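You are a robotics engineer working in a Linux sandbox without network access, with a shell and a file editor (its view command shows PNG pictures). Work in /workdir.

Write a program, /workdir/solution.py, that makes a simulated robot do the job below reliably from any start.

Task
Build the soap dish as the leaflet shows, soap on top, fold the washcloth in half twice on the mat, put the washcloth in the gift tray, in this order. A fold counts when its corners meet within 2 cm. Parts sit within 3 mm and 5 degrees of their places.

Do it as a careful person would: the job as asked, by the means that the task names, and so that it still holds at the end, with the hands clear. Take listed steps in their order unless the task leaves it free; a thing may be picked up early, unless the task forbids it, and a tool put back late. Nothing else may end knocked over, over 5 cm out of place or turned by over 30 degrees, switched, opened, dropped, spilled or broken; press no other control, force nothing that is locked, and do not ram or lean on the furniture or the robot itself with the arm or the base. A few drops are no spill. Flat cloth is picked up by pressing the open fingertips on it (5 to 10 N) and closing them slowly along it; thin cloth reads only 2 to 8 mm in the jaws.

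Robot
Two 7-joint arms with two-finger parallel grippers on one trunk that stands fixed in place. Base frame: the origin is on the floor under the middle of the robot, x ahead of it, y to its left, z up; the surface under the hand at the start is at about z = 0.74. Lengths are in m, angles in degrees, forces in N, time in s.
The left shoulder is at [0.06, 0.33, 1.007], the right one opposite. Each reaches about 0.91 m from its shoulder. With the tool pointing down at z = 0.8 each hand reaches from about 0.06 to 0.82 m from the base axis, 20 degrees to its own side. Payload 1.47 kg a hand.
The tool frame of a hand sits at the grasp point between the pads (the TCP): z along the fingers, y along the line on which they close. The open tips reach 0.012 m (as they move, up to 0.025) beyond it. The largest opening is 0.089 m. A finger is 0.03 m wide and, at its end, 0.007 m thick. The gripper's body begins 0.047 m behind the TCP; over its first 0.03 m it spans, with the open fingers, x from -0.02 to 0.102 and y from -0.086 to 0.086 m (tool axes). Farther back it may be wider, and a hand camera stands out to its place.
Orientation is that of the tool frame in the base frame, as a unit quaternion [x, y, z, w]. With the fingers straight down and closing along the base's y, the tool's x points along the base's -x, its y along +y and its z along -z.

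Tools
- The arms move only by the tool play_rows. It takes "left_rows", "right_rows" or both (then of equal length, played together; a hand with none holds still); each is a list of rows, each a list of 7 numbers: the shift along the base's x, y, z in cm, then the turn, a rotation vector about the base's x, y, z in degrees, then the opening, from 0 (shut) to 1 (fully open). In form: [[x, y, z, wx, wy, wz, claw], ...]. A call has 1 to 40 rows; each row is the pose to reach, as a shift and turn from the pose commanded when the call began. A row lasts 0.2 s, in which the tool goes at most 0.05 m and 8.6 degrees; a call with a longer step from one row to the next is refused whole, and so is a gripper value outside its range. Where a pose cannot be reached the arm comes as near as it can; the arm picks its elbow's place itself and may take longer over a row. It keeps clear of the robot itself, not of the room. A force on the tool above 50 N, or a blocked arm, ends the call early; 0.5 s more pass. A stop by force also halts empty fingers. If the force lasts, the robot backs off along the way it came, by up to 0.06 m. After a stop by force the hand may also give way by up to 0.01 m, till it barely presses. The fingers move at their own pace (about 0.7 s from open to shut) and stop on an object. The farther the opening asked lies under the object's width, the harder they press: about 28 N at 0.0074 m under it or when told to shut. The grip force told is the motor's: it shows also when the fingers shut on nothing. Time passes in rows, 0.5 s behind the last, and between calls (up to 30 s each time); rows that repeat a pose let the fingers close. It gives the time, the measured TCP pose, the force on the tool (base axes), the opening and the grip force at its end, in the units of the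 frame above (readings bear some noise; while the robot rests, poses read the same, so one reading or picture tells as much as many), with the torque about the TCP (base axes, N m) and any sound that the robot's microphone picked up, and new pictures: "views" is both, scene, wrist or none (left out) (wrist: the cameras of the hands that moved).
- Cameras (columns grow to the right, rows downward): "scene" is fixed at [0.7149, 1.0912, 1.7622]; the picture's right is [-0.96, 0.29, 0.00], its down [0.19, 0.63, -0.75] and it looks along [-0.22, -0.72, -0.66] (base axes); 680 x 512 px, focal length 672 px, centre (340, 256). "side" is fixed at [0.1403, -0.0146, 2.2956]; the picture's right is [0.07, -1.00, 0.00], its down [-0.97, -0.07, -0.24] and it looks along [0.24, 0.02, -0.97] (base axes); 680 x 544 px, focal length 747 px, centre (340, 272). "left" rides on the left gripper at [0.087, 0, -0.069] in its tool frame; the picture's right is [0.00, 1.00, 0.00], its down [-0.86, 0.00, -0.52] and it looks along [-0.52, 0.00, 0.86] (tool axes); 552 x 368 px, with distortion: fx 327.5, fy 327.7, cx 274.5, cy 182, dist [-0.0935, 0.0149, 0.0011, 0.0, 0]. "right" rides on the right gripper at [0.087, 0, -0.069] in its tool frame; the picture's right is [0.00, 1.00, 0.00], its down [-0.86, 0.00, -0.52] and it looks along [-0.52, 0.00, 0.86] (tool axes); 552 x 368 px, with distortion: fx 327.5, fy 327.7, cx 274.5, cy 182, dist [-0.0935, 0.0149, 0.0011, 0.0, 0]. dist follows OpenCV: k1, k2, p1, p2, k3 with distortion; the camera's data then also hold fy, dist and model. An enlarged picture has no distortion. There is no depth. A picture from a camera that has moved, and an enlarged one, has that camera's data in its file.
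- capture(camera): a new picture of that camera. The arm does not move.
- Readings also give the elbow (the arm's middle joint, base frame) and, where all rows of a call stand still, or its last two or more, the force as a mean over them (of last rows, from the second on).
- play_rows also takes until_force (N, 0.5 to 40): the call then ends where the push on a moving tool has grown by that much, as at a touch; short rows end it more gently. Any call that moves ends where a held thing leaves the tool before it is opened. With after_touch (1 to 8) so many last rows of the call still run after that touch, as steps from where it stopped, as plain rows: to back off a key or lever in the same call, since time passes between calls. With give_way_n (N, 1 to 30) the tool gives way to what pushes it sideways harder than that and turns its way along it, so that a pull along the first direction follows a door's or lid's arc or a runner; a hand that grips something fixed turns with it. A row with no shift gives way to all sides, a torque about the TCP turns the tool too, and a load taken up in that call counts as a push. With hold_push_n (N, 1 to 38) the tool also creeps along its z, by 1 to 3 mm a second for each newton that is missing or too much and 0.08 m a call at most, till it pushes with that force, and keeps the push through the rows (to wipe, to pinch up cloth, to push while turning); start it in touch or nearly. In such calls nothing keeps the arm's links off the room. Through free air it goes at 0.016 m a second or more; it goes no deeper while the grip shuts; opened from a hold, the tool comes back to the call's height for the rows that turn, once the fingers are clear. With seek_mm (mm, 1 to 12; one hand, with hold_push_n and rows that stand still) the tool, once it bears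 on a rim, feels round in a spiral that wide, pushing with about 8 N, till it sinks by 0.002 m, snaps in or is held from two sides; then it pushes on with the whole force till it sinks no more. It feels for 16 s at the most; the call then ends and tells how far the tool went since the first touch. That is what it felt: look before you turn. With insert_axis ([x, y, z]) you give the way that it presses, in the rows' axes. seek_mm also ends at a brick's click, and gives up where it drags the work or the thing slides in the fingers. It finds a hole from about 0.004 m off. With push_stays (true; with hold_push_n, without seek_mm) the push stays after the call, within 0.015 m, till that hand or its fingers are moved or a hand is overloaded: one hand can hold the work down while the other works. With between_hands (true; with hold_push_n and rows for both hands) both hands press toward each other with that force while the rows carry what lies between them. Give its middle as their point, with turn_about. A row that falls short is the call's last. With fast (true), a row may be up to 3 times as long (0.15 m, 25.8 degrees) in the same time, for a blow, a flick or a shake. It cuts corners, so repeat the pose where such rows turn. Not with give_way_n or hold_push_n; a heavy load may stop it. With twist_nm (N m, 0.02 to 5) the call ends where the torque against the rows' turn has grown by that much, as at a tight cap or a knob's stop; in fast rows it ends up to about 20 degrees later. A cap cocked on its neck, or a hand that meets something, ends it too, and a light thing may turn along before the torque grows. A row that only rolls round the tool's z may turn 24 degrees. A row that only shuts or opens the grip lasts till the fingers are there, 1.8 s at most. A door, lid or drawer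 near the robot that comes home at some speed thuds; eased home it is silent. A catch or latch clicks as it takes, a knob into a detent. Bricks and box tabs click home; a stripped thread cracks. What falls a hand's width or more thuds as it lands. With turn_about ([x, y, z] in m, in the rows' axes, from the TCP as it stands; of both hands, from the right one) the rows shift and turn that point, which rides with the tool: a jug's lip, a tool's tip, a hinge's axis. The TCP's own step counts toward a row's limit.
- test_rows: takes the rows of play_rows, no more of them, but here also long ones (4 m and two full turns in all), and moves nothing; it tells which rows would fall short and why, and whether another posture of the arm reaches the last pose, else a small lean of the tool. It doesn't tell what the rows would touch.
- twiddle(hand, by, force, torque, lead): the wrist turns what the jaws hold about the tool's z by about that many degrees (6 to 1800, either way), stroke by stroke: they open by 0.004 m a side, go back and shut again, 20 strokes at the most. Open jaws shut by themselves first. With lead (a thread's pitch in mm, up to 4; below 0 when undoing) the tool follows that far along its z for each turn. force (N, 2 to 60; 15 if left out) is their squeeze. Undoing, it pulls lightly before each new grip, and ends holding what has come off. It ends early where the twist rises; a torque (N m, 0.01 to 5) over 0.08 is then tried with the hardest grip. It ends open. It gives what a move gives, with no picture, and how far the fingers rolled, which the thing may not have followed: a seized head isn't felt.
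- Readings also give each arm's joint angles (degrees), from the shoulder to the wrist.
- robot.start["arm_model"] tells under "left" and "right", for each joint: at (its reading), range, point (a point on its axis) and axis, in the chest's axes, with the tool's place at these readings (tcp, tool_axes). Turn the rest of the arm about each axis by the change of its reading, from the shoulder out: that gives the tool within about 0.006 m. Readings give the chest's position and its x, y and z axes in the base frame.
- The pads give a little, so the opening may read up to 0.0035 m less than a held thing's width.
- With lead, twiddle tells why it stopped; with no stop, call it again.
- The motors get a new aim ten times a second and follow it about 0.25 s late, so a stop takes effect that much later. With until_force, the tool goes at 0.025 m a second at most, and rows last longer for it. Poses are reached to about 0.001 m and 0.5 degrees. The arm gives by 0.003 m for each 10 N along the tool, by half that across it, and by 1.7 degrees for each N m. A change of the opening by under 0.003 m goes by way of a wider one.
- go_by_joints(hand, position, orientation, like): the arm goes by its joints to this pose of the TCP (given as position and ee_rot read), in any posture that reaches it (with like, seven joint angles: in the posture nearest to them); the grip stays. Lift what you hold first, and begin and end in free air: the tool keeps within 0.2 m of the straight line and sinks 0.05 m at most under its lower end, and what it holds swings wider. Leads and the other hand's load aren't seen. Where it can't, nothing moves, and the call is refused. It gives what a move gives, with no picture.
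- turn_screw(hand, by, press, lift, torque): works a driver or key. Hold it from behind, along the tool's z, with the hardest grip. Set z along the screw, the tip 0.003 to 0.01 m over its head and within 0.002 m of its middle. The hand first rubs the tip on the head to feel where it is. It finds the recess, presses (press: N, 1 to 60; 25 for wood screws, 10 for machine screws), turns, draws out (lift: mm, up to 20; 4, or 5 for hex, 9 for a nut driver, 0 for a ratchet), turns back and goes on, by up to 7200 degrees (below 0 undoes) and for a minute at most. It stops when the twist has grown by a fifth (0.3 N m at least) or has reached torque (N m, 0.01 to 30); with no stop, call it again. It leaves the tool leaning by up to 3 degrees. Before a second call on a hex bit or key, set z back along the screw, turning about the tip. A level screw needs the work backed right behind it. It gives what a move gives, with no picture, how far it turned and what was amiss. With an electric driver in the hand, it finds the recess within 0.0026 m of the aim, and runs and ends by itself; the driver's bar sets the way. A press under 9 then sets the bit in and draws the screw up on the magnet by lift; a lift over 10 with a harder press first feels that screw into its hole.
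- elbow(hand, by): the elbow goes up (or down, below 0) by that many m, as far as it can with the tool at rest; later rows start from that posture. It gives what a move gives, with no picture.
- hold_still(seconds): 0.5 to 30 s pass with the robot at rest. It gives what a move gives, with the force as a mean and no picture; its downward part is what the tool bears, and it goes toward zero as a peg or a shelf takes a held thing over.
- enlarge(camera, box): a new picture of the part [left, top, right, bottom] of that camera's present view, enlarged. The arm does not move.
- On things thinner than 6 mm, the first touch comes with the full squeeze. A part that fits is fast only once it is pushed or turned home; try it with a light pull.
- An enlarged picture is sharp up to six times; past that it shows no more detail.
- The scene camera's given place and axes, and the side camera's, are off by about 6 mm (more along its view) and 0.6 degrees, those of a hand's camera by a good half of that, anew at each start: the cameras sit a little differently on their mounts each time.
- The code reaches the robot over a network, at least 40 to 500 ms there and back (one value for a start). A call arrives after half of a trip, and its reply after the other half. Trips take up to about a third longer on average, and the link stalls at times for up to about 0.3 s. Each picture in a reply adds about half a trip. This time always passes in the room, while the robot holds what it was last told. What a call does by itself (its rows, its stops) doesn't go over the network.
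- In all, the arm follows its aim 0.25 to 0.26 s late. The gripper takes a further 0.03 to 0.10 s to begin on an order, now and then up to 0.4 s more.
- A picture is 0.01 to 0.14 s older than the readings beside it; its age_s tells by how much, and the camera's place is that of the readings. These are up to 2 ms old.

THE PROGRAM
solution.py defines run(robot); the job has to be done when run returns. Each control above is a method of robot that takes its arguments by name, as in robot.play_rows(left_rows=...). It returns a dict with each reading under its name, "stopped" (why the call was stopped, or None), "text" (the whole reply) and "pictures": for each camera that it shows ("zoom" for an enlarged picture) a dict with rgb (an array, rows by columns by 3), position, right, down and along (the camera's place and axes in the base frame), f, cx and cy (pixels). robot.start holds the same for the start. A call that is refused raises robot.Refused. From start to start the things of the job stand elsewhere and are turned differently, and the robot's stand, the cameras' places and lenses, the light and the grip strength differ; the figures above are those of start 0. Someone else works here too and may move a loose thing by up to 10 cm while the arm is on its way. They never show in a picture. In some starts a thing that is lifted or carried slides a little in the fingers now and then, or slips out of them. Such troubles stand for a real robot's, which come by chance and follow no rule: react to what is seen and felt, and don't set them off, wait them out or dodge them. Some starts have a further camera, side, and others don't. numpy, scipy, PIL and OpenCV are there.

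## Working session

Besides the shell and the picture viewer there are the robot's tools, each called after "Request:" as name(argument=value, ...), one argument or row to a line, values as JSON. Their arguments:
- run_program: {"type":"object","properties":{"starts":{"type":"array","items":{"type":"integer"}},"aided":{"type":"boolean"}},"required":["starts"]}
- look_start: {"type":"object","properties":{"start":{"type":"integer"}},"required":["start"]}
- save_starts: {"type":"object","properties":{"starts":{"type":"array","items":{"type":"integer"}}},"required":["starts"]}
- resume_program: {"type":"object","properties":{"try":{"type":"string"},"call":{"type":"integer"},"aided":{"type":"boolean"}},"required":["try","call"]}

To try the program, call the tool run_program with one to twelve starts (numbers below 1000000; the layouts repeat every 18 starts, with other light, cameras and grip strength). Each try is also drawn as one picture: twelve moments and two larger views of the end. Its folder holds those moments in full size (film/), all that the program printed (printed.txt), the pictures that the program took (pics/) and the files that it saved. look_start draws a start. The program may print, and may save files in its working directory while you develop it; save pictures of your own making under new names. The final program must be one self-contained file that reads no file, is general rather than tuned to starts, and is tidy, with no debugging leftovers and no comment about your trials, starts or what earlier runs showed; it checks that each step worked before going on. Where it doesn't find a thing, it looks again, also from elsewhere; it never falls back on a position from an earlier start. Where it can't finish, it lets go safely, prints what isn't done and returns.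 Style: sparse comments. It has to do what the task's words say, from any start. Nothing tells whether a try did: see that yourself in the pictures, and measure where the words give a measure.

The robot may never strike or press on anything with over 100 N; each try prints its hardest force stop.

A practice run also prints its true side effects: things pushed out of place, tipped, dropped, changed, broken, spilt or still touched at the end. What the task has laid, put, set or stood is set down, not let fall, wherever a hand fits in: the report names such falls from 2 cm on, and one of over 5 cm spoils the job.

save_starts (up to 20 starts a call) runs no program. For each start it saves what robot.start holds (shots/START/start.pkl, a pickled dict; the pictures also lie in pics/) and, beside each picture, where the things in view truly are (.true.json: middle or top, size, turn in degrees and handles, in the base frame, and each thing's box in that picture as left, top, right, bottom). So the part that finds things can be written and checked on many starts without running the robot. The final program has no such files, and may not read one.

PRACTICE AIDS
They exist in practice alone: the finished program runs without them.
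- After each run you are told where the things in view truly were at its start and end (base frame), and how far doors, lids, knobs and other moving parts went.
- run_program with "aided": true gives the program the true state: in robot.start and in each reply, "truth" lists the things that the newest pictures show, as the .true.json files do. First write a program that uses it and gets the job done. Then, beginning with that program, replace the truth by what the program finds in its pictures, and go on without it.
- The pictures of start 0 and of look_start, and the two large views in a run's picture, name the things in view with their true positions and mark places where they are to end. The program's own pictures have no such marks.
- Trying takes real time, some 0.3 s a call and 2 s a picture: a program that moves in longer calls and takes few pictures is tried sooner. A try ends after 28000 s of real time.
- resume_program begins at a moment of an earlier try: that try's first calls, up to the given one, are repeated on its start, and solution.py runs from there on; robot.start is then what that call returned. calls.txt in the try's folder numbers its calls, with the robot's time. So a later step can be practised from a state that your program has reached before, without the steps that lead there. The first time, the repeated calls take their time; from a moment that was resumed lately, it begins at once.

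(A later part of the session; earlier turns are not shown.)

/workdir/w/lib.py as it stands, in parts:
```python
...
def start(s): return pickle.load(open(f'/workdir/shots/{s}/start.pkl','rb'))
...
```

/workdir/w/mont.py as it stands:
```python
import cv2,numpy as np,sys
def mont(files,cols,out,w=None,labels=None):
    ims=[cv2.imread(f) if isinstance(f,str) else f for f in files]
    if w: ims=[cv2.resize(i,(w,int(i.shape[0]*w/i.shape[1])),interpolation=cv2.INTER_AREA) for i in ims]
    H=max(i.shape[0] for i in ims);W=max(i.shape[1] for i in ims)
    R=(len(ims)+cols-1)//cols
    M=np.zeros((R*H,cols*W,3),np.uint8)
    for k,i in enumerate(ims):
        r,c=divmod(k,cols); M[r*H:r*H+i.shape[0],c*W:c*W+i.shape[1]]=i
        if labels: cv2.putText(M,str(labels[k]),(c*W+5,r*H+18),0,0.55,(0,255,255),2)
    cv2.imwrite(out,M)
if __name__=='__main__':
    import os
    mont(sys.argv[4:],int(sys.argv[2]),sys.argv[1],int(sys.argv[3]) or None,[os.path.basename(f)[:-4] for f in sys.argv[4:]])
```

View /workdir/w/a.png

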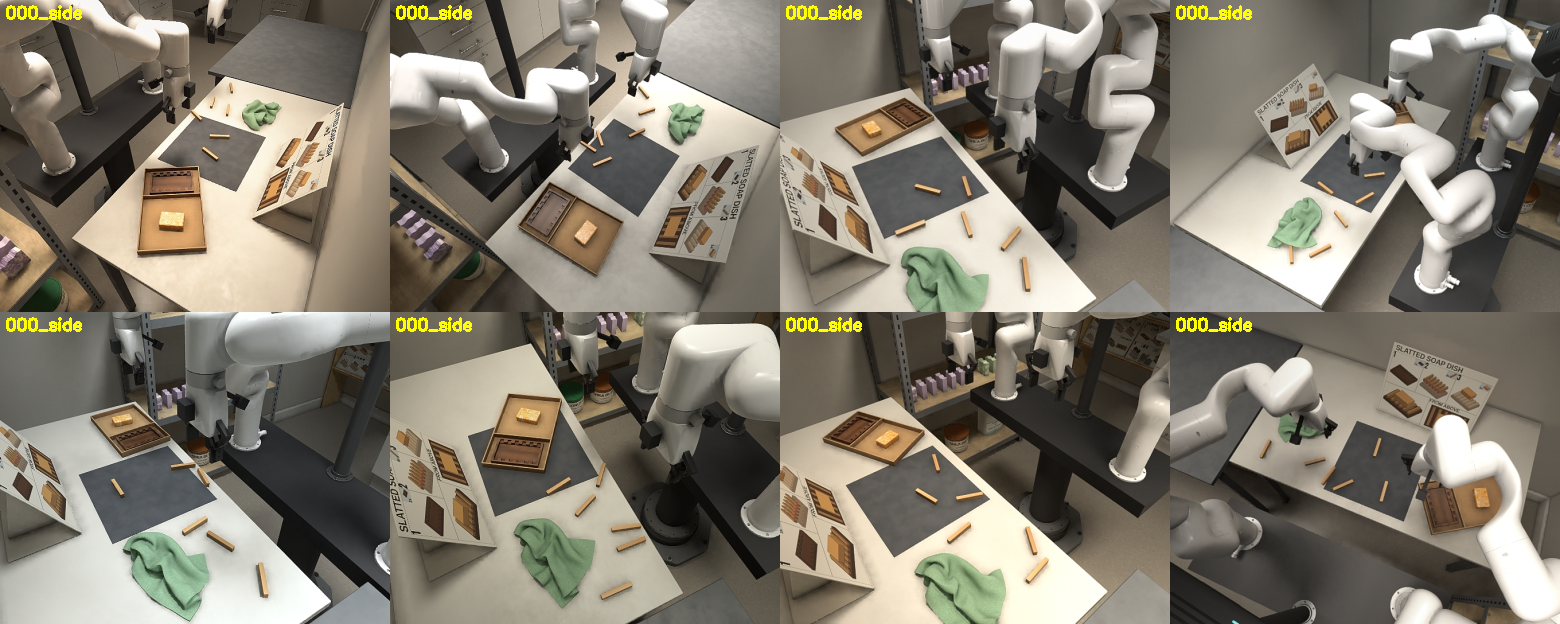

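Request:
run_program(
  starts=[1,2,3,4,5,6,7,9,11,12,14,16],
  aided=true,
)

```text
start 1: the program ran to its end; ended at 13 s after 5 calls; force stops 0; side effects: none; picture: runs/026_start1/film.png
truly, at the start (base frame, m): slat middle [0.539, 0.262, 0.748], turned 18.0 degrees; slat middle [0.441, 0.154, 0.75], turned 7.0 degrees; slat middle [0.478, 0.267, 0.748], turned 157.0 degrees; slat middle [0.709, 0.022, 0.75], turned 77.0 degrees; slat middle [0.565, -0.041, 0.75], turned -79.0 degrees; slat middle [0.555, 0.137, 0.75], turned 116.0 degrees; orange soap middle [0.67, -0.265, 0.759], turned 124.0 degrees; washcloth middle [0.705, 0.302, 0.761], its own corners [[0.713, 0.301, 0.743], [0.746, 0.19, 0.745], [0.62, 0.371, 0.743], [0.782, 0.431, 0.744]], 35% lying open; mat top [0.612, -0.04, 0.742], turned 90.0 degrees; gift tray inside top [0.67, -0.265, 0.746], turned -48.0 degrees
truly, at the end (base frame, m): slat middle [0.539, 0.262, 0.748], turned 18.0 degrees; slat middle [0.441, 0.154, 0.75], turned 7.0 degrees; slat middle [0.478, 0.267, 0.748], turned 157.0 degrees; slat middle [0.709, 0.022, 0.75], turned 77.0 degrees; slat middle [0.565, -0.041, 0.75], turned -79.0 degrees; slat middle [0.555, 0.137, 0.75], turned 116.0 degrees; orange soap middle [0.67, -0.265, 0.759], turned 124.0 degrees; washcloth middle [0.705, 0.302, 0.761], its own corners [[0.713, 0.301, 0.743], [0.746, 0.19, 0.745], [0.62, 0.371, 0.743], [0.782, 0.431, 0.744]], 35% lying open; mat top [0.612, -0.04, 0.742], turned 90.0 degrees; gift tray inside top [0.67, -0.265, 0.746], turned -48.0 degrees; soap dish middle [0.547, -0.375, 0.753], turned 132.0 degrees; gift tray middle [0.622, -0.308, 0.753], turned 132.0 degrees; leaflet middle [0.954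, -0.118, 0.873], turned -93.0 degrees

start 2: the program ran to its end; ended at 17 s after 5 calls; force stops 0; side effects: none; picture: runs/026_start2/film.png
truly, at the start (base frame, m): slat middle [0.511, 0.125, 0.75], turned 133.0 degrees; slat middle [0.521, 0.418, 0.748], turned 93.0 degrees; slat middle [0.445, 0.423, 0.748], turned 177.0 degrees; slat middle [0.546, -0.077, 0.75], turned 88.0 degrees; slat middle [0.41, 0.087, 0.75], turned 124.0 degrees; slat middle [0.669, -0.067, 0.75], turned 178.0 degrees; orange soap middle [0.467, -0.383, 0.757], turned -94.0 degrees; washcloth middle [0.618, 0.338, 0.759], its own corners [[0.63, 0.34, 0.743], [0.686, 0.237, 0.743], [0.498, 0.367, 0.743], [0.647, 0.488, 0.744]], 37% lying open; mat top [0.562, -0.04, 0.742], turned 90.0 degrees; gift tray inside top [0.467, -0.383, 0.744], turned 94.0 degrees; gift tray middle [0.531, -0.379, 0.752], turned -86.0 degrees; soap dish middle [0.632, -0.372, 0.752], turned -86.0 degrees
truly, at the end (base frame, m): slat middle [0.511, 0.125, 0.75], turned 133.0 degrees; slat middle [0.521, 0.418, 0.748], turned 93.0 degrees; slat middle [0.445, 0.423, 0.748], turned 177.0 degrees; slat middle [0.546, -0.077, 0.75], turned 88.0 degrees; slat middle [0.41, 0.087, 0.75], turned 124.0 degrees; slat middle [0.669, -0.067, 0.75], turned 178.0 degrees; orange soap middle [0.467, -0.383, 0.757], turned -94.0 degrees; washcloth middle [0.618, 0.338, 0.759], its own corners [[0.63, 0.34, 0.743], [0.686, 0.237, 0.743], [0.498, 0.367, 0.743], [0.647, 0.488, 0.744]], 37% lying open; mat top [0.562, -0.04, 0.742], turned 90.0 degrees; gift tray inside top [0.467, -0.383, 0.744], turned 94.0 degrees; soap dish middle [0.632, -0.372, 0.752], turned -86.0 degrees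; gift tray middle [0.531, -0.379, 0.752], turned -86.0 degrees; leaflet middle [0.873, -0.01, 0.873], turned -97.0 degrees

start 3: the program ran to its end; ended at 16 s after 5 calls; force stops 0; side effects: none; picture: runs/026_start3/film.png
truly, at the start (base frame, m): slat middle [0.627, 0.439, 0.748], turned 64.0 degrees; slat middle [0.562, 0.363, 0.748], turned -126.0 degrees; slat middle [0.773, -0.042, 0.75], turned -89.0 degrees; slat middle [0.473, -0.013, 0.75], turned -16.0 degrees; slat middle [0.513, 0.186, 0.748], turned -63.0 degrees; slat middle [0.658, -0.179, 0.75], turned -57.0 degrees; orange soap middle [0.608, -0.532, 0.757], turned -25.0 degrees; washcloth middle [0.76, 0.27, 0.759], its own corners [[0.769, 0.268, 0.742], [0.789, 0.147, 0.743], [0.661, 0.332, 0.743], [0.835, 0.406, 0.744]], 38% lying open; mat top [0.662, -0.09, 0.742], turned 90.0 degrees; gift tray inside top [0.608, -0.532, 0.744], turned 163.0 degrees; soap dish middle [0.655, -0.374, 0.752], turned -17.0 degrees
truly, at the end (base frame, m): slat middle [0.627, 0.439, 0.748], turned 64.0 degrees; slat middle [0.562, 0.363, 0.748], turned -126.0 degrees; slat middle [0.773, -0.042, 0.75], turned -89.0 degrees; slat middle [0.473, -0.013, 0.75], turned -16.0 degrees; slat middle [0.513, 0.186, 0.748], turned -63.0 degrees; slat middle [0.658, -0.179, 0.75], turned -57.0 degrees; orange soap middle [0.608, -0.532, 0.757], turned -25.0 degrees; washcloth middle [0.76, 0.27, 0.759], its own corners [[0.769, 0.268, 0.742], [0.789, 0.147, 0.743], [0.661, 0.332, 0.743], [0.835, 0.406, 0.744]], 38% lying open; gift tray inside top [0.608, -0.532, 0.744], turned 163.0 degrees; soap dish middle [0.655, -0.374, 0.752], turned -17.0 degrees; gift tray middle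 [0.626, -0.471, 0.752], turned -17.0 degrees; leaflet middle [0.971, -0.124, 0.873], turned -87.0 degrees

start 4: the program ran to its end; ended at 14 s after 5 calls; force stops 0; side effects: none; picture: runs/026_start4/film.png
truly, at the start (base frame, m): slat middle [0.553, 0.496, 0.748], turned 40.0 degrees; slat middle [0.441, 0.139, 0.75], turned -25.0 degrees; slat middle [0.474, 0.274, 0.748], turned 64.0 degrees; slat middle [0.612, 0.174, 0.75], turned -104.0 degrees; slat middle [0.469, 0.007, 0.75], turned 129.0 degrees; slat middle [0.464, 0.436, 0.748], turned -29.0 degrees; orange soap middle [0.52, -0.305, 0.758], turned -142.0 degrees; washcloth middle [0.608, 0.37, 0.759], its own corners [[0.618, 0.374, 0.743], [0.663, 0.256, 0.743], [0.494, 0.413, 0.743], [0.653, 0.512, 0.744]], 37% lying open; mat top [0.562, 0.01, 0.742], turned 90.0 degrees; gift tray inside top [0.52, -0.305, 0.745], turned 46.0 degrees; gift tray middle [0.566, -0.35, 0.753], turned -134.0 degrees
truly, at the end (base frame, m): slat middle [0.553, 0.496, 0.748], turned 40.0 degrees; slat middle [0.441, 0.139, 0.75], turned -25.0 degrees; slat middle [0.474, 0.274, 0.748], turned 64.0 degrees; slat middle [0.612, 0.174, 0.75], turned -104.0 degrees; slat middle [0.469, 0.007, 0.75], turned 129.0 degrees; slat middle [0.464, 0.436, 0.748], turned -29.0 degrees; orange soap middle [0.52, -0.305, 0.758], turned -142.0 degrees; washcloth middle [0.608, 0.37, 0.759], its own corners [[0.618, 0.374, 0.743], [0.663, 0.256, 0.743], [0.494, 0.413, 0.743], [0.653, 0.512, 0.744]], 37% lying open; gift tray inside top [0.52, -0.305, 0.745], turned 46.0 degrees; soap dish middle [0.639, -0.42, 0.752], turned -134.0 degrees; gift tray middle [0.566, -0.35, 0.753], turned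 -134.0 degrees; leaflet middle [0.903, -0.064, 0.873], turned -91.0 degrees

start 5: the program crashed; ended at 7 s after 2 calls; force stops 0; side effects: none; picture: runs/026_start5/film.png
truly, at the start (base frame, m): slat middle [0.549, 0.333, 0.748], turned -30.0 degrees; slat middle [0.603, 0.409, 0.748], turned 98.0 degrees; slat middle [0.59, 0.093, 0.75], turned 67.0 degrees; slat middle [0.697, 0.184, 0.748], turned -82.0 degrees; slat middle [0.7, 0.006, 0.75], turned -164.0 degrees; slat middle [0.589, -0.109, 0.75], turned 158.0 degrees; orange soap middle [0.666, -0.334, 0.758], turned -161.0 degrees; washcloth middle [0.805, 0.324, 0.757], its own corners [[0.824, 0.32, 0.743], [0.865, 0.211, 0.743], [0.677, 0.343, 0.743], [0.857, 0.486, 0.744]], 42% lying open; mat top [0.712, -0.04, 0.742], turned 90.0 degrees; gift tray inside top [0.666, -0.334, 0.745], turned 27.0 degrees
truly, at the end (base frame, m): slat middle [0.549, 0.333, 0.748], turned -30.0 degrees; slat middle [0.603, 0.409, 0.748], turned 98.0 degrees; slat middle [0.59, 0.093, 0.75], turned 67.0 degrees; slat middle [0.697, 0.184, 0.748], turned -82.0 degrees; slat middle [0.7, 0.006, 0.75], turned -164.0 degrees; slat middle [0.589, -0.109, 0.75], turned 158.0 degrees; orange soap middle [0.666, -0.334, 0.758], turned -161.0 degrees; washcloth middle [0.805, 0.324, 0.757], its own corners [[0.824, 0.32, 0.743], [0.865, 0.211, 0.743], [0.677, 0.343, 0.743], [0.857, 0.486, 0.744]], 42% lying open; mat top [0.712, -0.04, 0.742], turned 90.0 degrees; gift tray inside top [0.666, -0.334, 0.745], turned 27.0 degrees; brown soap bar middle [0.33, -0.768, 1.139], turned 89.0 degrees; brown soap bar middle [0.266, -0.759, 1.139], turned 93.0 degrees; brown soap bar middle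 [0.202, -0.772, 1.139], turned 90.0 degrees
Traceback (most recent call last):
  File "solution.py", line 439, in run
    d=np.array(seen['soap dish']['centre']); m=np.array(seen['mat']['top'])+[-0.175,0.175,0]
               ~~~~^^^^^^^^^^^^^
KeyError: 'soap dish'

start 6: the program ran to its end; ended at 13 s after 5 calls; force stops 0; side effects: none; picture: runs/026_start6/film.png
truly, at the start (base frame, m): slat middle [0.538, 0.344, 0.748], turned -164.0 degrees; slat middle [0.428, 0.063, 0.748], turned 175.0 degrees; slat middle [0.618, -0.005, 0.75], turned -109.0 degrees; slat middle [0.483, -0.023, 0.75], turned -170.0 degrees; slat middle [0.657, -0.093, 0.75], turned 134.0 degrees; slat middle [0.547, 0.083, 0.75], turned 105.0 degrees; orange soap middle [0.671, -0.35, 0.758], turned 64.0 degrees; washcloth middle [0.635, 0.31, 0.76], its own corners [[0.646, 0.307, 0.743], [0.68, 0.198, 0.746], [0.568, 0.382, 0.743], [0.721, 0.432, 0.744]], 37% lying open; mat top [0.612, -0.09, 0.742], turned 90.0 degrees; gift tray inside top [0.671, -0.35, 0.745], turned -108.0 degrees; soap dish middle [0.514, -0.298, 0.754], turned 72.0 degrees; gift tray middle [0.61, -0.33, 0.753], turned 72.0 degrees
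truly, at the end (base frame, m): slat middle [0.538, 0.344, 0.748], turned -164.0 degrees; slat middle [0.428, 0.063, 0.748], turned 175.0 degrees; slat middle [0.618, -0.005, 0.75], turned -109.0 degrees; slat middle [0.483, -0.023, 0.75], turned -170.0 degrees; slat middle [0.657, -0.093, 0.75], turned 134.0 degrees; slat middle [0.547, 0.083, 0.75], turned 105.0 degrees; orange soap middle [0.671, -0.35, 0.758], turned 64.0 degrees; washcloth middle [0.635, 0.31, 0.76], its own corners [[0.646, 0.307, 0.743], [0.68, 0.198, 0.746], [0.568, 0.382, 0.743], [0.721, 0.432, 0.744]], 37% lying open; mat top [0.612, -0.09, 0.742], turned 90.0 degrees; gift tray inside top [0.671, -0.35, 0.745], turned -108.0 degrees; soap dish middle [0.514, -0.298, 0.754], turned 72.0 degrees; gift tray middle [0.61, -0.33, 0.753], turned 72.0 degrees

start 7: the program ran to its end; ended at 13 s after 5 calls; force stops 0; side effects: none; picture: runs/026_start7/film.png
truly, at the start (base frame, m): slat middle [0.396, 0.01, 0.75], turned -87.0 degrees; slat middle [0.424, 0.045, 0.75], turned 81.0 degrees; slat middle [0.489, 0.108, 0.748], turned 72.0 degrees; slat middle [0.452, -0.14, 0.75], turned 162.0 degrees; slat middle [0.597, -0.057, 0.75], turned -14.0 degrees; slat middle [0.508, -0.175, 0.75], turned 177.0 degrees; orange soap middle [0.475, -0.371, 0.758], turned -102.0 degrees; washcloth middle [0.593, 0.228, 0.758], its own corners [[0.607, 0.231, 0.743], [0.669, 0.124, 0.743], [0.475, 0.243, 0.743], [0.61, 0.382, 0.745]], 38% lying open; mat top [0.562, -0.14, 0.742], turned 90.0 degrees; gift tray inside top [0.475, -0.371, 0.745], turned 86.0 degrees; gift tray middle [0.539, -0.375, 0.753], turned -94.0 degrees; soap dish middle [0.64, -0.382, 0.753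], turned -94.0 degrees
truly, at the end (base frame, m): slat middle [0.396, 0.01, 0.75], turned -87.0 degrees; slat middle [0.424, 0.045, 0.75], turned 81.0 degrees; slat middle [0.489, 0.108, 0.748], turned 72.0 degrees; slat middle [0.452, -0.14, 0.75], turned 162.0 degrees; slat middle [0.597, -0.057, 0.75], turned -14.0 degrees; slat middle [0.508, -0.175, 0.75], turned 177.0 degrees; orange soap middle [0.475, -0.371, 0.758], turned -102.0 degrees; washcloth middle [0.593, 0.228, 0.758], its own corners [[0.607, 0.231, 0.743], [0.669, 0.124, 0.743], [0.475, 0.243, 0.743], [0.61, 0.382, 0.745]], 38% lying open; mat top [0.562, -0.14, 0.742], turned 90.0 degrees; gift tray inside top [0.475, -0.371, 0.745], turned 86.0 degrees; soap dish middle [0.64, -0.382, 0.753], turned -94.0 degrees; gift tray middle [0.539, -0.375, 0.753], turned -94.0 degrees; leaflet middle [0.899, -0.138, 0.873], turned -81.0 degrees

start 9: the program ran to its end; ended at 17 s after 5 calls; force stops 0; side effects: none; picture: runs/026_start9/film.png
truly, at the start (base frame, m): slat middle [0.438, 0.538, 0.748], turned -152.0 degrees; slat middle [0.557, 0.126, 0.75], turned 116.0 degrees; slat middle [0.393, 0.214, 0.75], turned -122.0 degrees; slat middle [0.506, 0.336, 0.748], turned 18.0 degrees; slat middle [0.41, 0.358, 0.748], turned -165.0 degrees; slat middle [0.569, 0.007, 0.75], turned -110.0 degrees; orange soap middle [0.6, -0.339, 0.758], turned 24.0 degrees; washcloth middle [0.66, 0.376, 0.759], its own corners [[0.662, 0.377, 0.742], [0.693, 0.263, 0.743], [0.569, 0.432, 0.743], [0.734, 0.499, 0.744]], 35% lying open; mat top [0.562, 0.06, 0.742], turned 90.0 degrees; gift tray inside top [0.6, -0.339, 0.745], turned -148.0 degrees; soap dish middle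 [0.512, -0.2, 0.754], turned 32.0 degrees; gift tray middle [0.566, -0.285, 0.753], turned 32.0 degrees
truly, at the end (base frame, m): slat middle [0.438, 0.538, 0.748], turned -152.0 degrees; slat middle [0.557, 0.126, 0.75], turned 116.0 degrees; slat middle [0.393, 0.214, 0.75], turned -122.0 degrees; slat middle [0.506, 0.336, 0.748], turned 18.0 degrees; slat middle [0.41, 0.358, 0.748], turned -165.0 degrees; slat middle [0.569, 0.007, 0.75], turned -110.0 degrees; orange soap middle [0.6, -0.339, 0.758], turned 24.0 degrees; washcloth middle [0.66, 0.376, 0.759], its own corners [[0.662, 0.377, 0.742], [0.693, 0.263, 0.743], [0.569, 0.432, 0.743], [0.734, 0.499, 0.744]], 35% lying open; mat top [0.562, 0.06, 0.742], turned 90.0 degrees; gift tray inside top [0.6, -0.339, 0.745], turned -148.0 degrees; soap dish middle [0.512, -0.2, 0.754], turned 32.0 degrees; gift tray middle [0.566, -0.285, 0.753], turned 32.0 degrees; leaflet middle [0.918, 0.016, 0.873], turned -89.0 degrees

start 11: the program ran to its end; ended at 16 s after 5 calls; force stops 0; side effects: none; picture: runs/026_start11/film.png
truly, at the start (base frame, m): slat middle [0.558, -0.026, 0.75], turned 67.0 degrees; slat middle [0.646, 0.043, 0.748], turned -90.0 degrees; slat middle [0.657, -0.236, 0.75], turned 24.0 degrees; slat middle [0.564, 0.11, 0.748], turned -124.0 degrees; slat middle [0.568, -0.233, 0.75], turned -88.0 degrees; slat middle [0.779, -0.146, 0.75], turned 150.0 degrees; orange soap middle [0.61, -0.465, 0.757], turned 175.0 degrees; washcloth middle [0.68, 0.247, 0.761], its own corners [[0.685, 0.243, 0.742], [0.744, 0.148, 0.744], [0.57, 0.264, 0.743], [0.711, 0.385, 0.744]], 32% lying open; mat top [0.662, -0.14, 0.742], turned 90.0 degrees;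 gift tray inside top [0.61, -0.465, 0.744], turned 3.0 degrees
truly, at the end (base frame, m): slat middle [0.558, -0.026, 0.75], turned 67.0 degrees; slat middle [0.646, 0.043, 0.748], turned -90.0 degrees; slat middle [0.657, -0.236, 0.75], turned 24.0 degrees; slat middle [0.564, 0.11, 0.748], turned -124.0 degrees; slat middle [0.568, -0.233, 0.75], turned -88.0 degrees; slat middle [0.779, -0.146, 0.75], turned 150.0 degrees; orange soap middle [0.61, -0.465, 0.757], turned 175.0 degrees; washcloth middle [0.68, 0.247, 0.761], its own corners [[0.685, 0.243, 0.742], [0.744, 0.148, 0.744], [0.57, 0.264, 0.743], [0.711, 0.385, 0.744]], 32% lying open; mat top [0.662, -0.14, 0.742], turned 90.0 degrees; gift tray inside top [0.61, -0.465, 0.744], turned 3.0 degrees; soap dish middle [0.62, -0.63, 0.752], turned -177.0 degrees; gift tray middle [0.614, -0.529, 0.752], turned -177.0 degrees

start 12: the program ran to its end; ended at 13 s after 5 calls; force stops 0; side effects: none; picture: runs/026_start12/film.png
truly, at the start (base frame, m): slat middle [0.458, 0.237, 0.748], turned -93.0 degrees; slat middle [0.447, 0.186, 0.748], turned 74.0 degrees; slat middle [0.556, 0.331, 0.748], turned -92.0 degrees; slat middle [0.524, 0.069, 0.748], turned 115.0 degrees; slat middle [0.573, -0.027, 0.75], turned 102.0 degrees; slat middle [0.431, -0.011, 0.748], turned 139.0 degrees; orange soap middle [0.56, -0.347, 0.759], turned -40.0 degrees; washcloth middle [0.68, 0.16, 0.759], its own corners [[0.695, 0.162, 0.743], [0.751, 0.06, 0.743], [0.546, 0.182, 0.743], [0.703, 0.31, 0.744]], 39% lying open; mat top [0.612, -0.19, 0.742], turned 90.0 degrees; gift tray inside top [0.56, -0.347, 0.746], turned 148.0 degrees; soap dish middle [0.648, -0.208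, 0.754], turned -32.0 degrees; gift tray middle [0.594, -0.293, 0.754], turned -32.0 degrees
truly, at the end (base frame, m): slat middle [0.458, 0.237, 0.748], turned -93.0 degrees; slat middle [0.447, 0.186, 0.748], turned 74.0 degrees; slat middle [0.556, 0.331, 0.748], turned -92.0 degrees; slat middle [0.524, 0.069, 0.748], turned 115.0 degrees; slat middle [0.573, -0.027, 0.75], turned 102.0 degrees; slat middle [0.431, -0.011, 0.748], turned 139.0 degrees; orange soap middle [0.56, -0.347, 0.759], turned -40.0 degrees; washcloth middle [0.68, 0.16, 0.759], its own corners [[0.695, 0.162, 0.743], [0.751, 0.06, 0.743], [0.546, 0.182, 0.743], [0.703, 0.31, 0.744]], 39% lying open; mat top [0.612, -0.19, 0.742], turned 90.0 degrees; gift tray inside top [0.56, -0.347, 0.746], turned 148.0 degrees; soap dish middle [0.648, -0.208, 0.754], turned -32.0 degrees; gift tray middle [0.594, -0.293, 0.754], turned -32.0 degrees; leaflet middle [0.919, -0.119, 0.873], turned -86.0 degrees

start 14: the program ran to its end; ended at 16 s after 5 calls; force stops 0; side effects: none; picture: runs/026_start14/film.png
truly, at the start (base frame, m): slat middle [0.428, 0.034, 0.748], turned 19.0 degrees; slat middle [0.404, 0.186, 0.748], turned 148.0 degrees; slat middle [0.597, -0.317, 0.75], turned 1.0 degrees; slat middle [0.324, -0.222, 0.75], turned -11.0 degrees; slat middle [0.46, -0.049, 0.748], turned 99.0 degrees; slat middle [0.354, -0.309, 0.75], turned -107.0 degrees; orange soap middle [0.428, -0.718, 0.757], turned -5.0 degrees; washcloth middle [0.601, 0.023, 0.759], its own corners [[0.616, 0.023, 0.743], [0.67, -0.079, 0.743], [0.486, 0.044, 0.743], [0.611, 0.181, 0.744]], 37% lying open; mat top [0.512, -0.29, 0.742], turned 90.0 degrees; gift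 tray inside top [0.428, -0.718, 0.744], turned -177.0 degrees; soap dish middle [0.418, -0.553, 0.752], turned 3.0 degrees; gift tray middle [0.424, -0.654, 0.752], turned 3.0 degrees
truly, at the end (base frame, m): slat middle [0.428, 0.034, 0.748], turned 19.0 degrees; slat middle [0.404, 0.186, 0.748], turned 148.0 degrees; slat middle [0.597, -0.317, 0.75], turned 1.0 degrees; slat middle [0.324, -0.222, 0.75], turned -11.0 degrees; slat middle [0.46, -0.049, 0.748], turned 99.0 degrees; slat middle [0.354, -0.309, 0.75], turned -107.0 degrees; orange soap middle [0.428, -0.718, 0.757], turned -5.0 degrees; washcloth middle [0.601, 0.023, 0.759], its own corners [[0.616, 0.023, 0.743], [0.67, -0.079, 0.743], [0.486, 0.044, 0.743], [0.611, 0.181, 0.744]], 37% lying open; mat top [0.512, -0.29, 0.742], turned 90.0 degrees; gift tray inside top [0.428, -0.718, 0.744], turned -177.0 degrees; soap dish middle [0.418, -0.553, 0.752], turned 3.0 degrees; gift tray middle [0.424, -0.654, 0.752], turned 3.0 degrees; leaflet middle [0.844, -0.404, 0.873], turned -90.0 degrees

start 16: the program ran to its end; ended at 14 s after 5 calls; force stops 0; side effects: none; picture: runs/026_start16/film.png
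truly, at the start (base frame, m): slat middle [0.397, 0.236, 0.748], turned -103.0 degrees; slat middle [0.436, 0.374, 0.748], turned -56.0 degrees; slat middle [0.628, -0.056, 0.75], turned 140.0 degrees; slat middle [0.522, 0.101, 0.748], turned 100.0 degrees; slat middle [0.361, 0.116, 0.748], turned 124.0 degrees; slat middle [0.464, 0.013, 0.75], turned -34.0 degrees; orange soap middle [0.52, -0.397, 0.758], turned 0.0 degrees; washcloth middle [0.556, 0.247, 0.76], its own corners [[0.563, 0.243, 0.743], [0.61, 0.142, 0.743], [0.457, 0.269, 0.743], [0.599, 0.388, 0.744]], 32% lying open; mat top [0.512, -0.09, 0.742], turned 90.0 degrees; gift tray inside top [0.52, -0.397, 0.745], turned -172.0 degrees; soap dish middle [0.497, -0.234, 0.754], turned 8.0 degrees; gift tray middle [0.511, -0.334, 0.753], turned 8.0 degrees
truly, at the end (base frame, m): slat middle [0.397, 0.236, 0.748], turned -103.0 degrees; slat middle [0.436, 0.374, 0.748], turned -56.0 degrees; slat middle [0.628, -0.056, 0.75], turned 140.0 degrees; slat middle [0.522, 0.101, 0.748], turned 100.0 degrees; slat middle [0.361, 0.116, 0.748], turned 124.0 degrees; slat middle [0.464, 0.013, 0.75], turned -34.0 degrees; orange soap middle [0.52, -0.397, 0.758], turned 0.0 degrees; washcloth middle [0.556, 0.247, 0.76], its own corners [[0.563, 0.243, 0.743], [0.61, 0.142, 0.743], [0.457, 0.269, 0.743], [0.599, 0.388, 0.744]], 32% lying open; mat top [0.512, -0.09, 0.742], turned 90.0 degrees; gift tray inside top [0.52, -0.397, 0.745], turned -172.0 degrees; soap dish middle [0.497, -0.234, 0.754], turned 8.0 degrees; gift tray middle [0.511, -0.334, 0.753], turned 8.0 degrees; leaflet middle [0.847, -0.06, 0.873], turned -80.0 degrees
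```

```bash
cd /workdir; ls -d runs/0[23]*| tail -12 | tr '\n' ' '; for r in $(ls -d runs/* | tail -12); do tail -2 $r/log.txt | cut -c1-170; stat -c %y $r/r0.pkl | cut -c12-19; done | head -24
```

```text
runs/026_start1 runs/026_start11 runs/026_start12 runs/026_start14 runs/026_start16 runs/026_start2 runs/026_start3 runs/026_start4 runs/026_start5 runs/026_start6 runs/026_start7 runs/026_start9 [   17s t=12.7]  right p=[ 0.5522 -0.323   0.8556] yaw=84.7 lean=[ -2.3 -23. ] w=0.089 F=[0.3, 0.1, 0.2] q=[71.6, 39.4, -69.6, 116.4, 17.2, 54.0, 90.1] stop=None
{'name': 'leaflet', 'centre': [0.954, -0.118, 0.873], 'size': [0.42, 0.193, 0.265], 'yaw': -93.0, 'tilt': 0, 'foot_top_z': [0.74, 1.005]} {'name': 'mat', 'top': [0.612, -
22:29:43
[   20s t=15.0]  right p=[ 0.6452 -0.5836  0.8537] yaw=61.7 lean=[-11.  -20.4] w=0.089 F=[0.3, -0.1, 0.1] q=[21.8, 64.0, -65.7, 73.6, 33.8, 72.3, 82.6] stop=None
None {'name': 'mat', 'top': [0.662, -0.14, 0.742], 'size': [0.35, 0.35], 'yaw': 90.0}
22:29:41
[   17s t=13.0]  right p=[ 0.6372 -0.1564  0.8567] yaw=101.8 lean=[  4.8 -22.6] w=0.0891 F=[0.5, 0.4, -1.3] q=[62.3, 48.8, -52.7, 87.1, 15.6, 62.9, 90.8] stop=None
{'name': 'leaflet', 'centre': [0.919, -0.119, 0.873], 'size': [0.42, 0.193, 0.265], 'yaw': -86.0, 'tilt': 0, 'foot_top_z': [0.74, 1.005]} {'name': 'mat', 'top': [0.612, -
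22:30:11
[   20s t=15.2]  right p=[ 0.4465 -0.5087  0.8546] yaw=58.1 lean=[-12.2 -20.1] w=0.0887 F=[-0.1, -0.5, -0.4] q=[-9.2, 6.2, -5.8, 130.2, -27.4, 53.9, 125.3] stop=None
{'name': 'leaflet', 'centre': [0.844, -0.404, 0.873], 'size': [0.42, 0.193, 0.265], 'yaw': -90.0, 'tilt': 0, 'foot_top_z': [0.74, 1.005]} {'name': 'mat', 'top': [0.512, -
22:29:44
[   17s t=14.1]  right p=[ 0.4856 -0.1838  0.8547] yaw=102.3 lean=[  5.3 -22.5] w=0.0888 F=[1.3, 0.6, -0.4] q=[155.3, -17.6, -123.8, 123.8, -42.3, 62.2, 134.5] stop=None
{'name': 'leaflet', 'centre': [0.847, -0.06, 0.873], 'size': [0.42, 0.193, 0.265], 'yaw': -80.0, 'tilt': 0, 'foot_top_z': [0.74, 1.005]} {'name': 'mat', 'top': [0.512, -0
22:30:07
[   22s t=16.1]  right p=[ 0.6357 -0.319   0.8541] yaw=85.6 lean=[ -1.6 -23. ] w=0.089 F=[-0.4, 1.3, 0.8] q=[61.2, 62.3, -74.5, 93.6, 38.9, 67.7, 77.2] stop=None
{'name': 'leaflet', 'centre': [0.873, -0.01, 0.873], 'size': [0.42, 0.193, 0.265], 'yaw': -97.0, 'tilt': 0, 'foot_top_z': [0.74, 1.005]} {'name': 'mat', 'top': [0.562, -0
22:29:43
[   19s t=15.2]  right p=[ 0.6589 -0.3215  0.8541] yaw=85.9 lean=[ -1.6 -23.4] w=0.089 F=[-0.5, 0.2, -0.2] q=[55.3, 61.0, -69.6, 87.2, 34.6, 67.8, 80.2] stop=None
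{'name': 'leaflet', 'centre': [0.971, -0.124, 0.873], 'size': [0.42, 0.193, 0.265], 'yaw': -87.0, 'tilt': 0, 'foot_top_z': [0.74, 1.005]} {'name': 'mat', 'top': [0.662, -
22:29:42
[   17s t=13.8]  right p=[ 0.6467 -0.3679  0.8538] yaw=81.1 lean=[ -3.7 -23. ] w=0.0891 F=[0.3, 0.8, 0.2] q=[46.6, 49.4, -57.4, 91.4, 19.0, 62.1, 88.8] stop=None
{'name': 'leaflet', 'centre': [0.903, -0.064, 0.873], 'size': [0.42, 0.193, 0.265], 'yaw': -91.0, 'tilt': 0, 'foot_top_z': [0.74, 1.005]} {'name': 'mat', 'top': [0.562, 0
22:30:04
```

```bash
cd /workdir
ls runs/026_start5/pics/*.png | xargs -n1 basename | tr '\n' ' '; python3 w/mont.py w/a.png 4 390 $(for s in 5 2 4 12 14; do ls runs/026_start$s/pics/00[1-4]*.png | head -4; done)
```

```text
000_left.png 000_right.png 000_scene.png 000_side.png 001_left.png 001_right.png 002_left.png 002_right.png 
```

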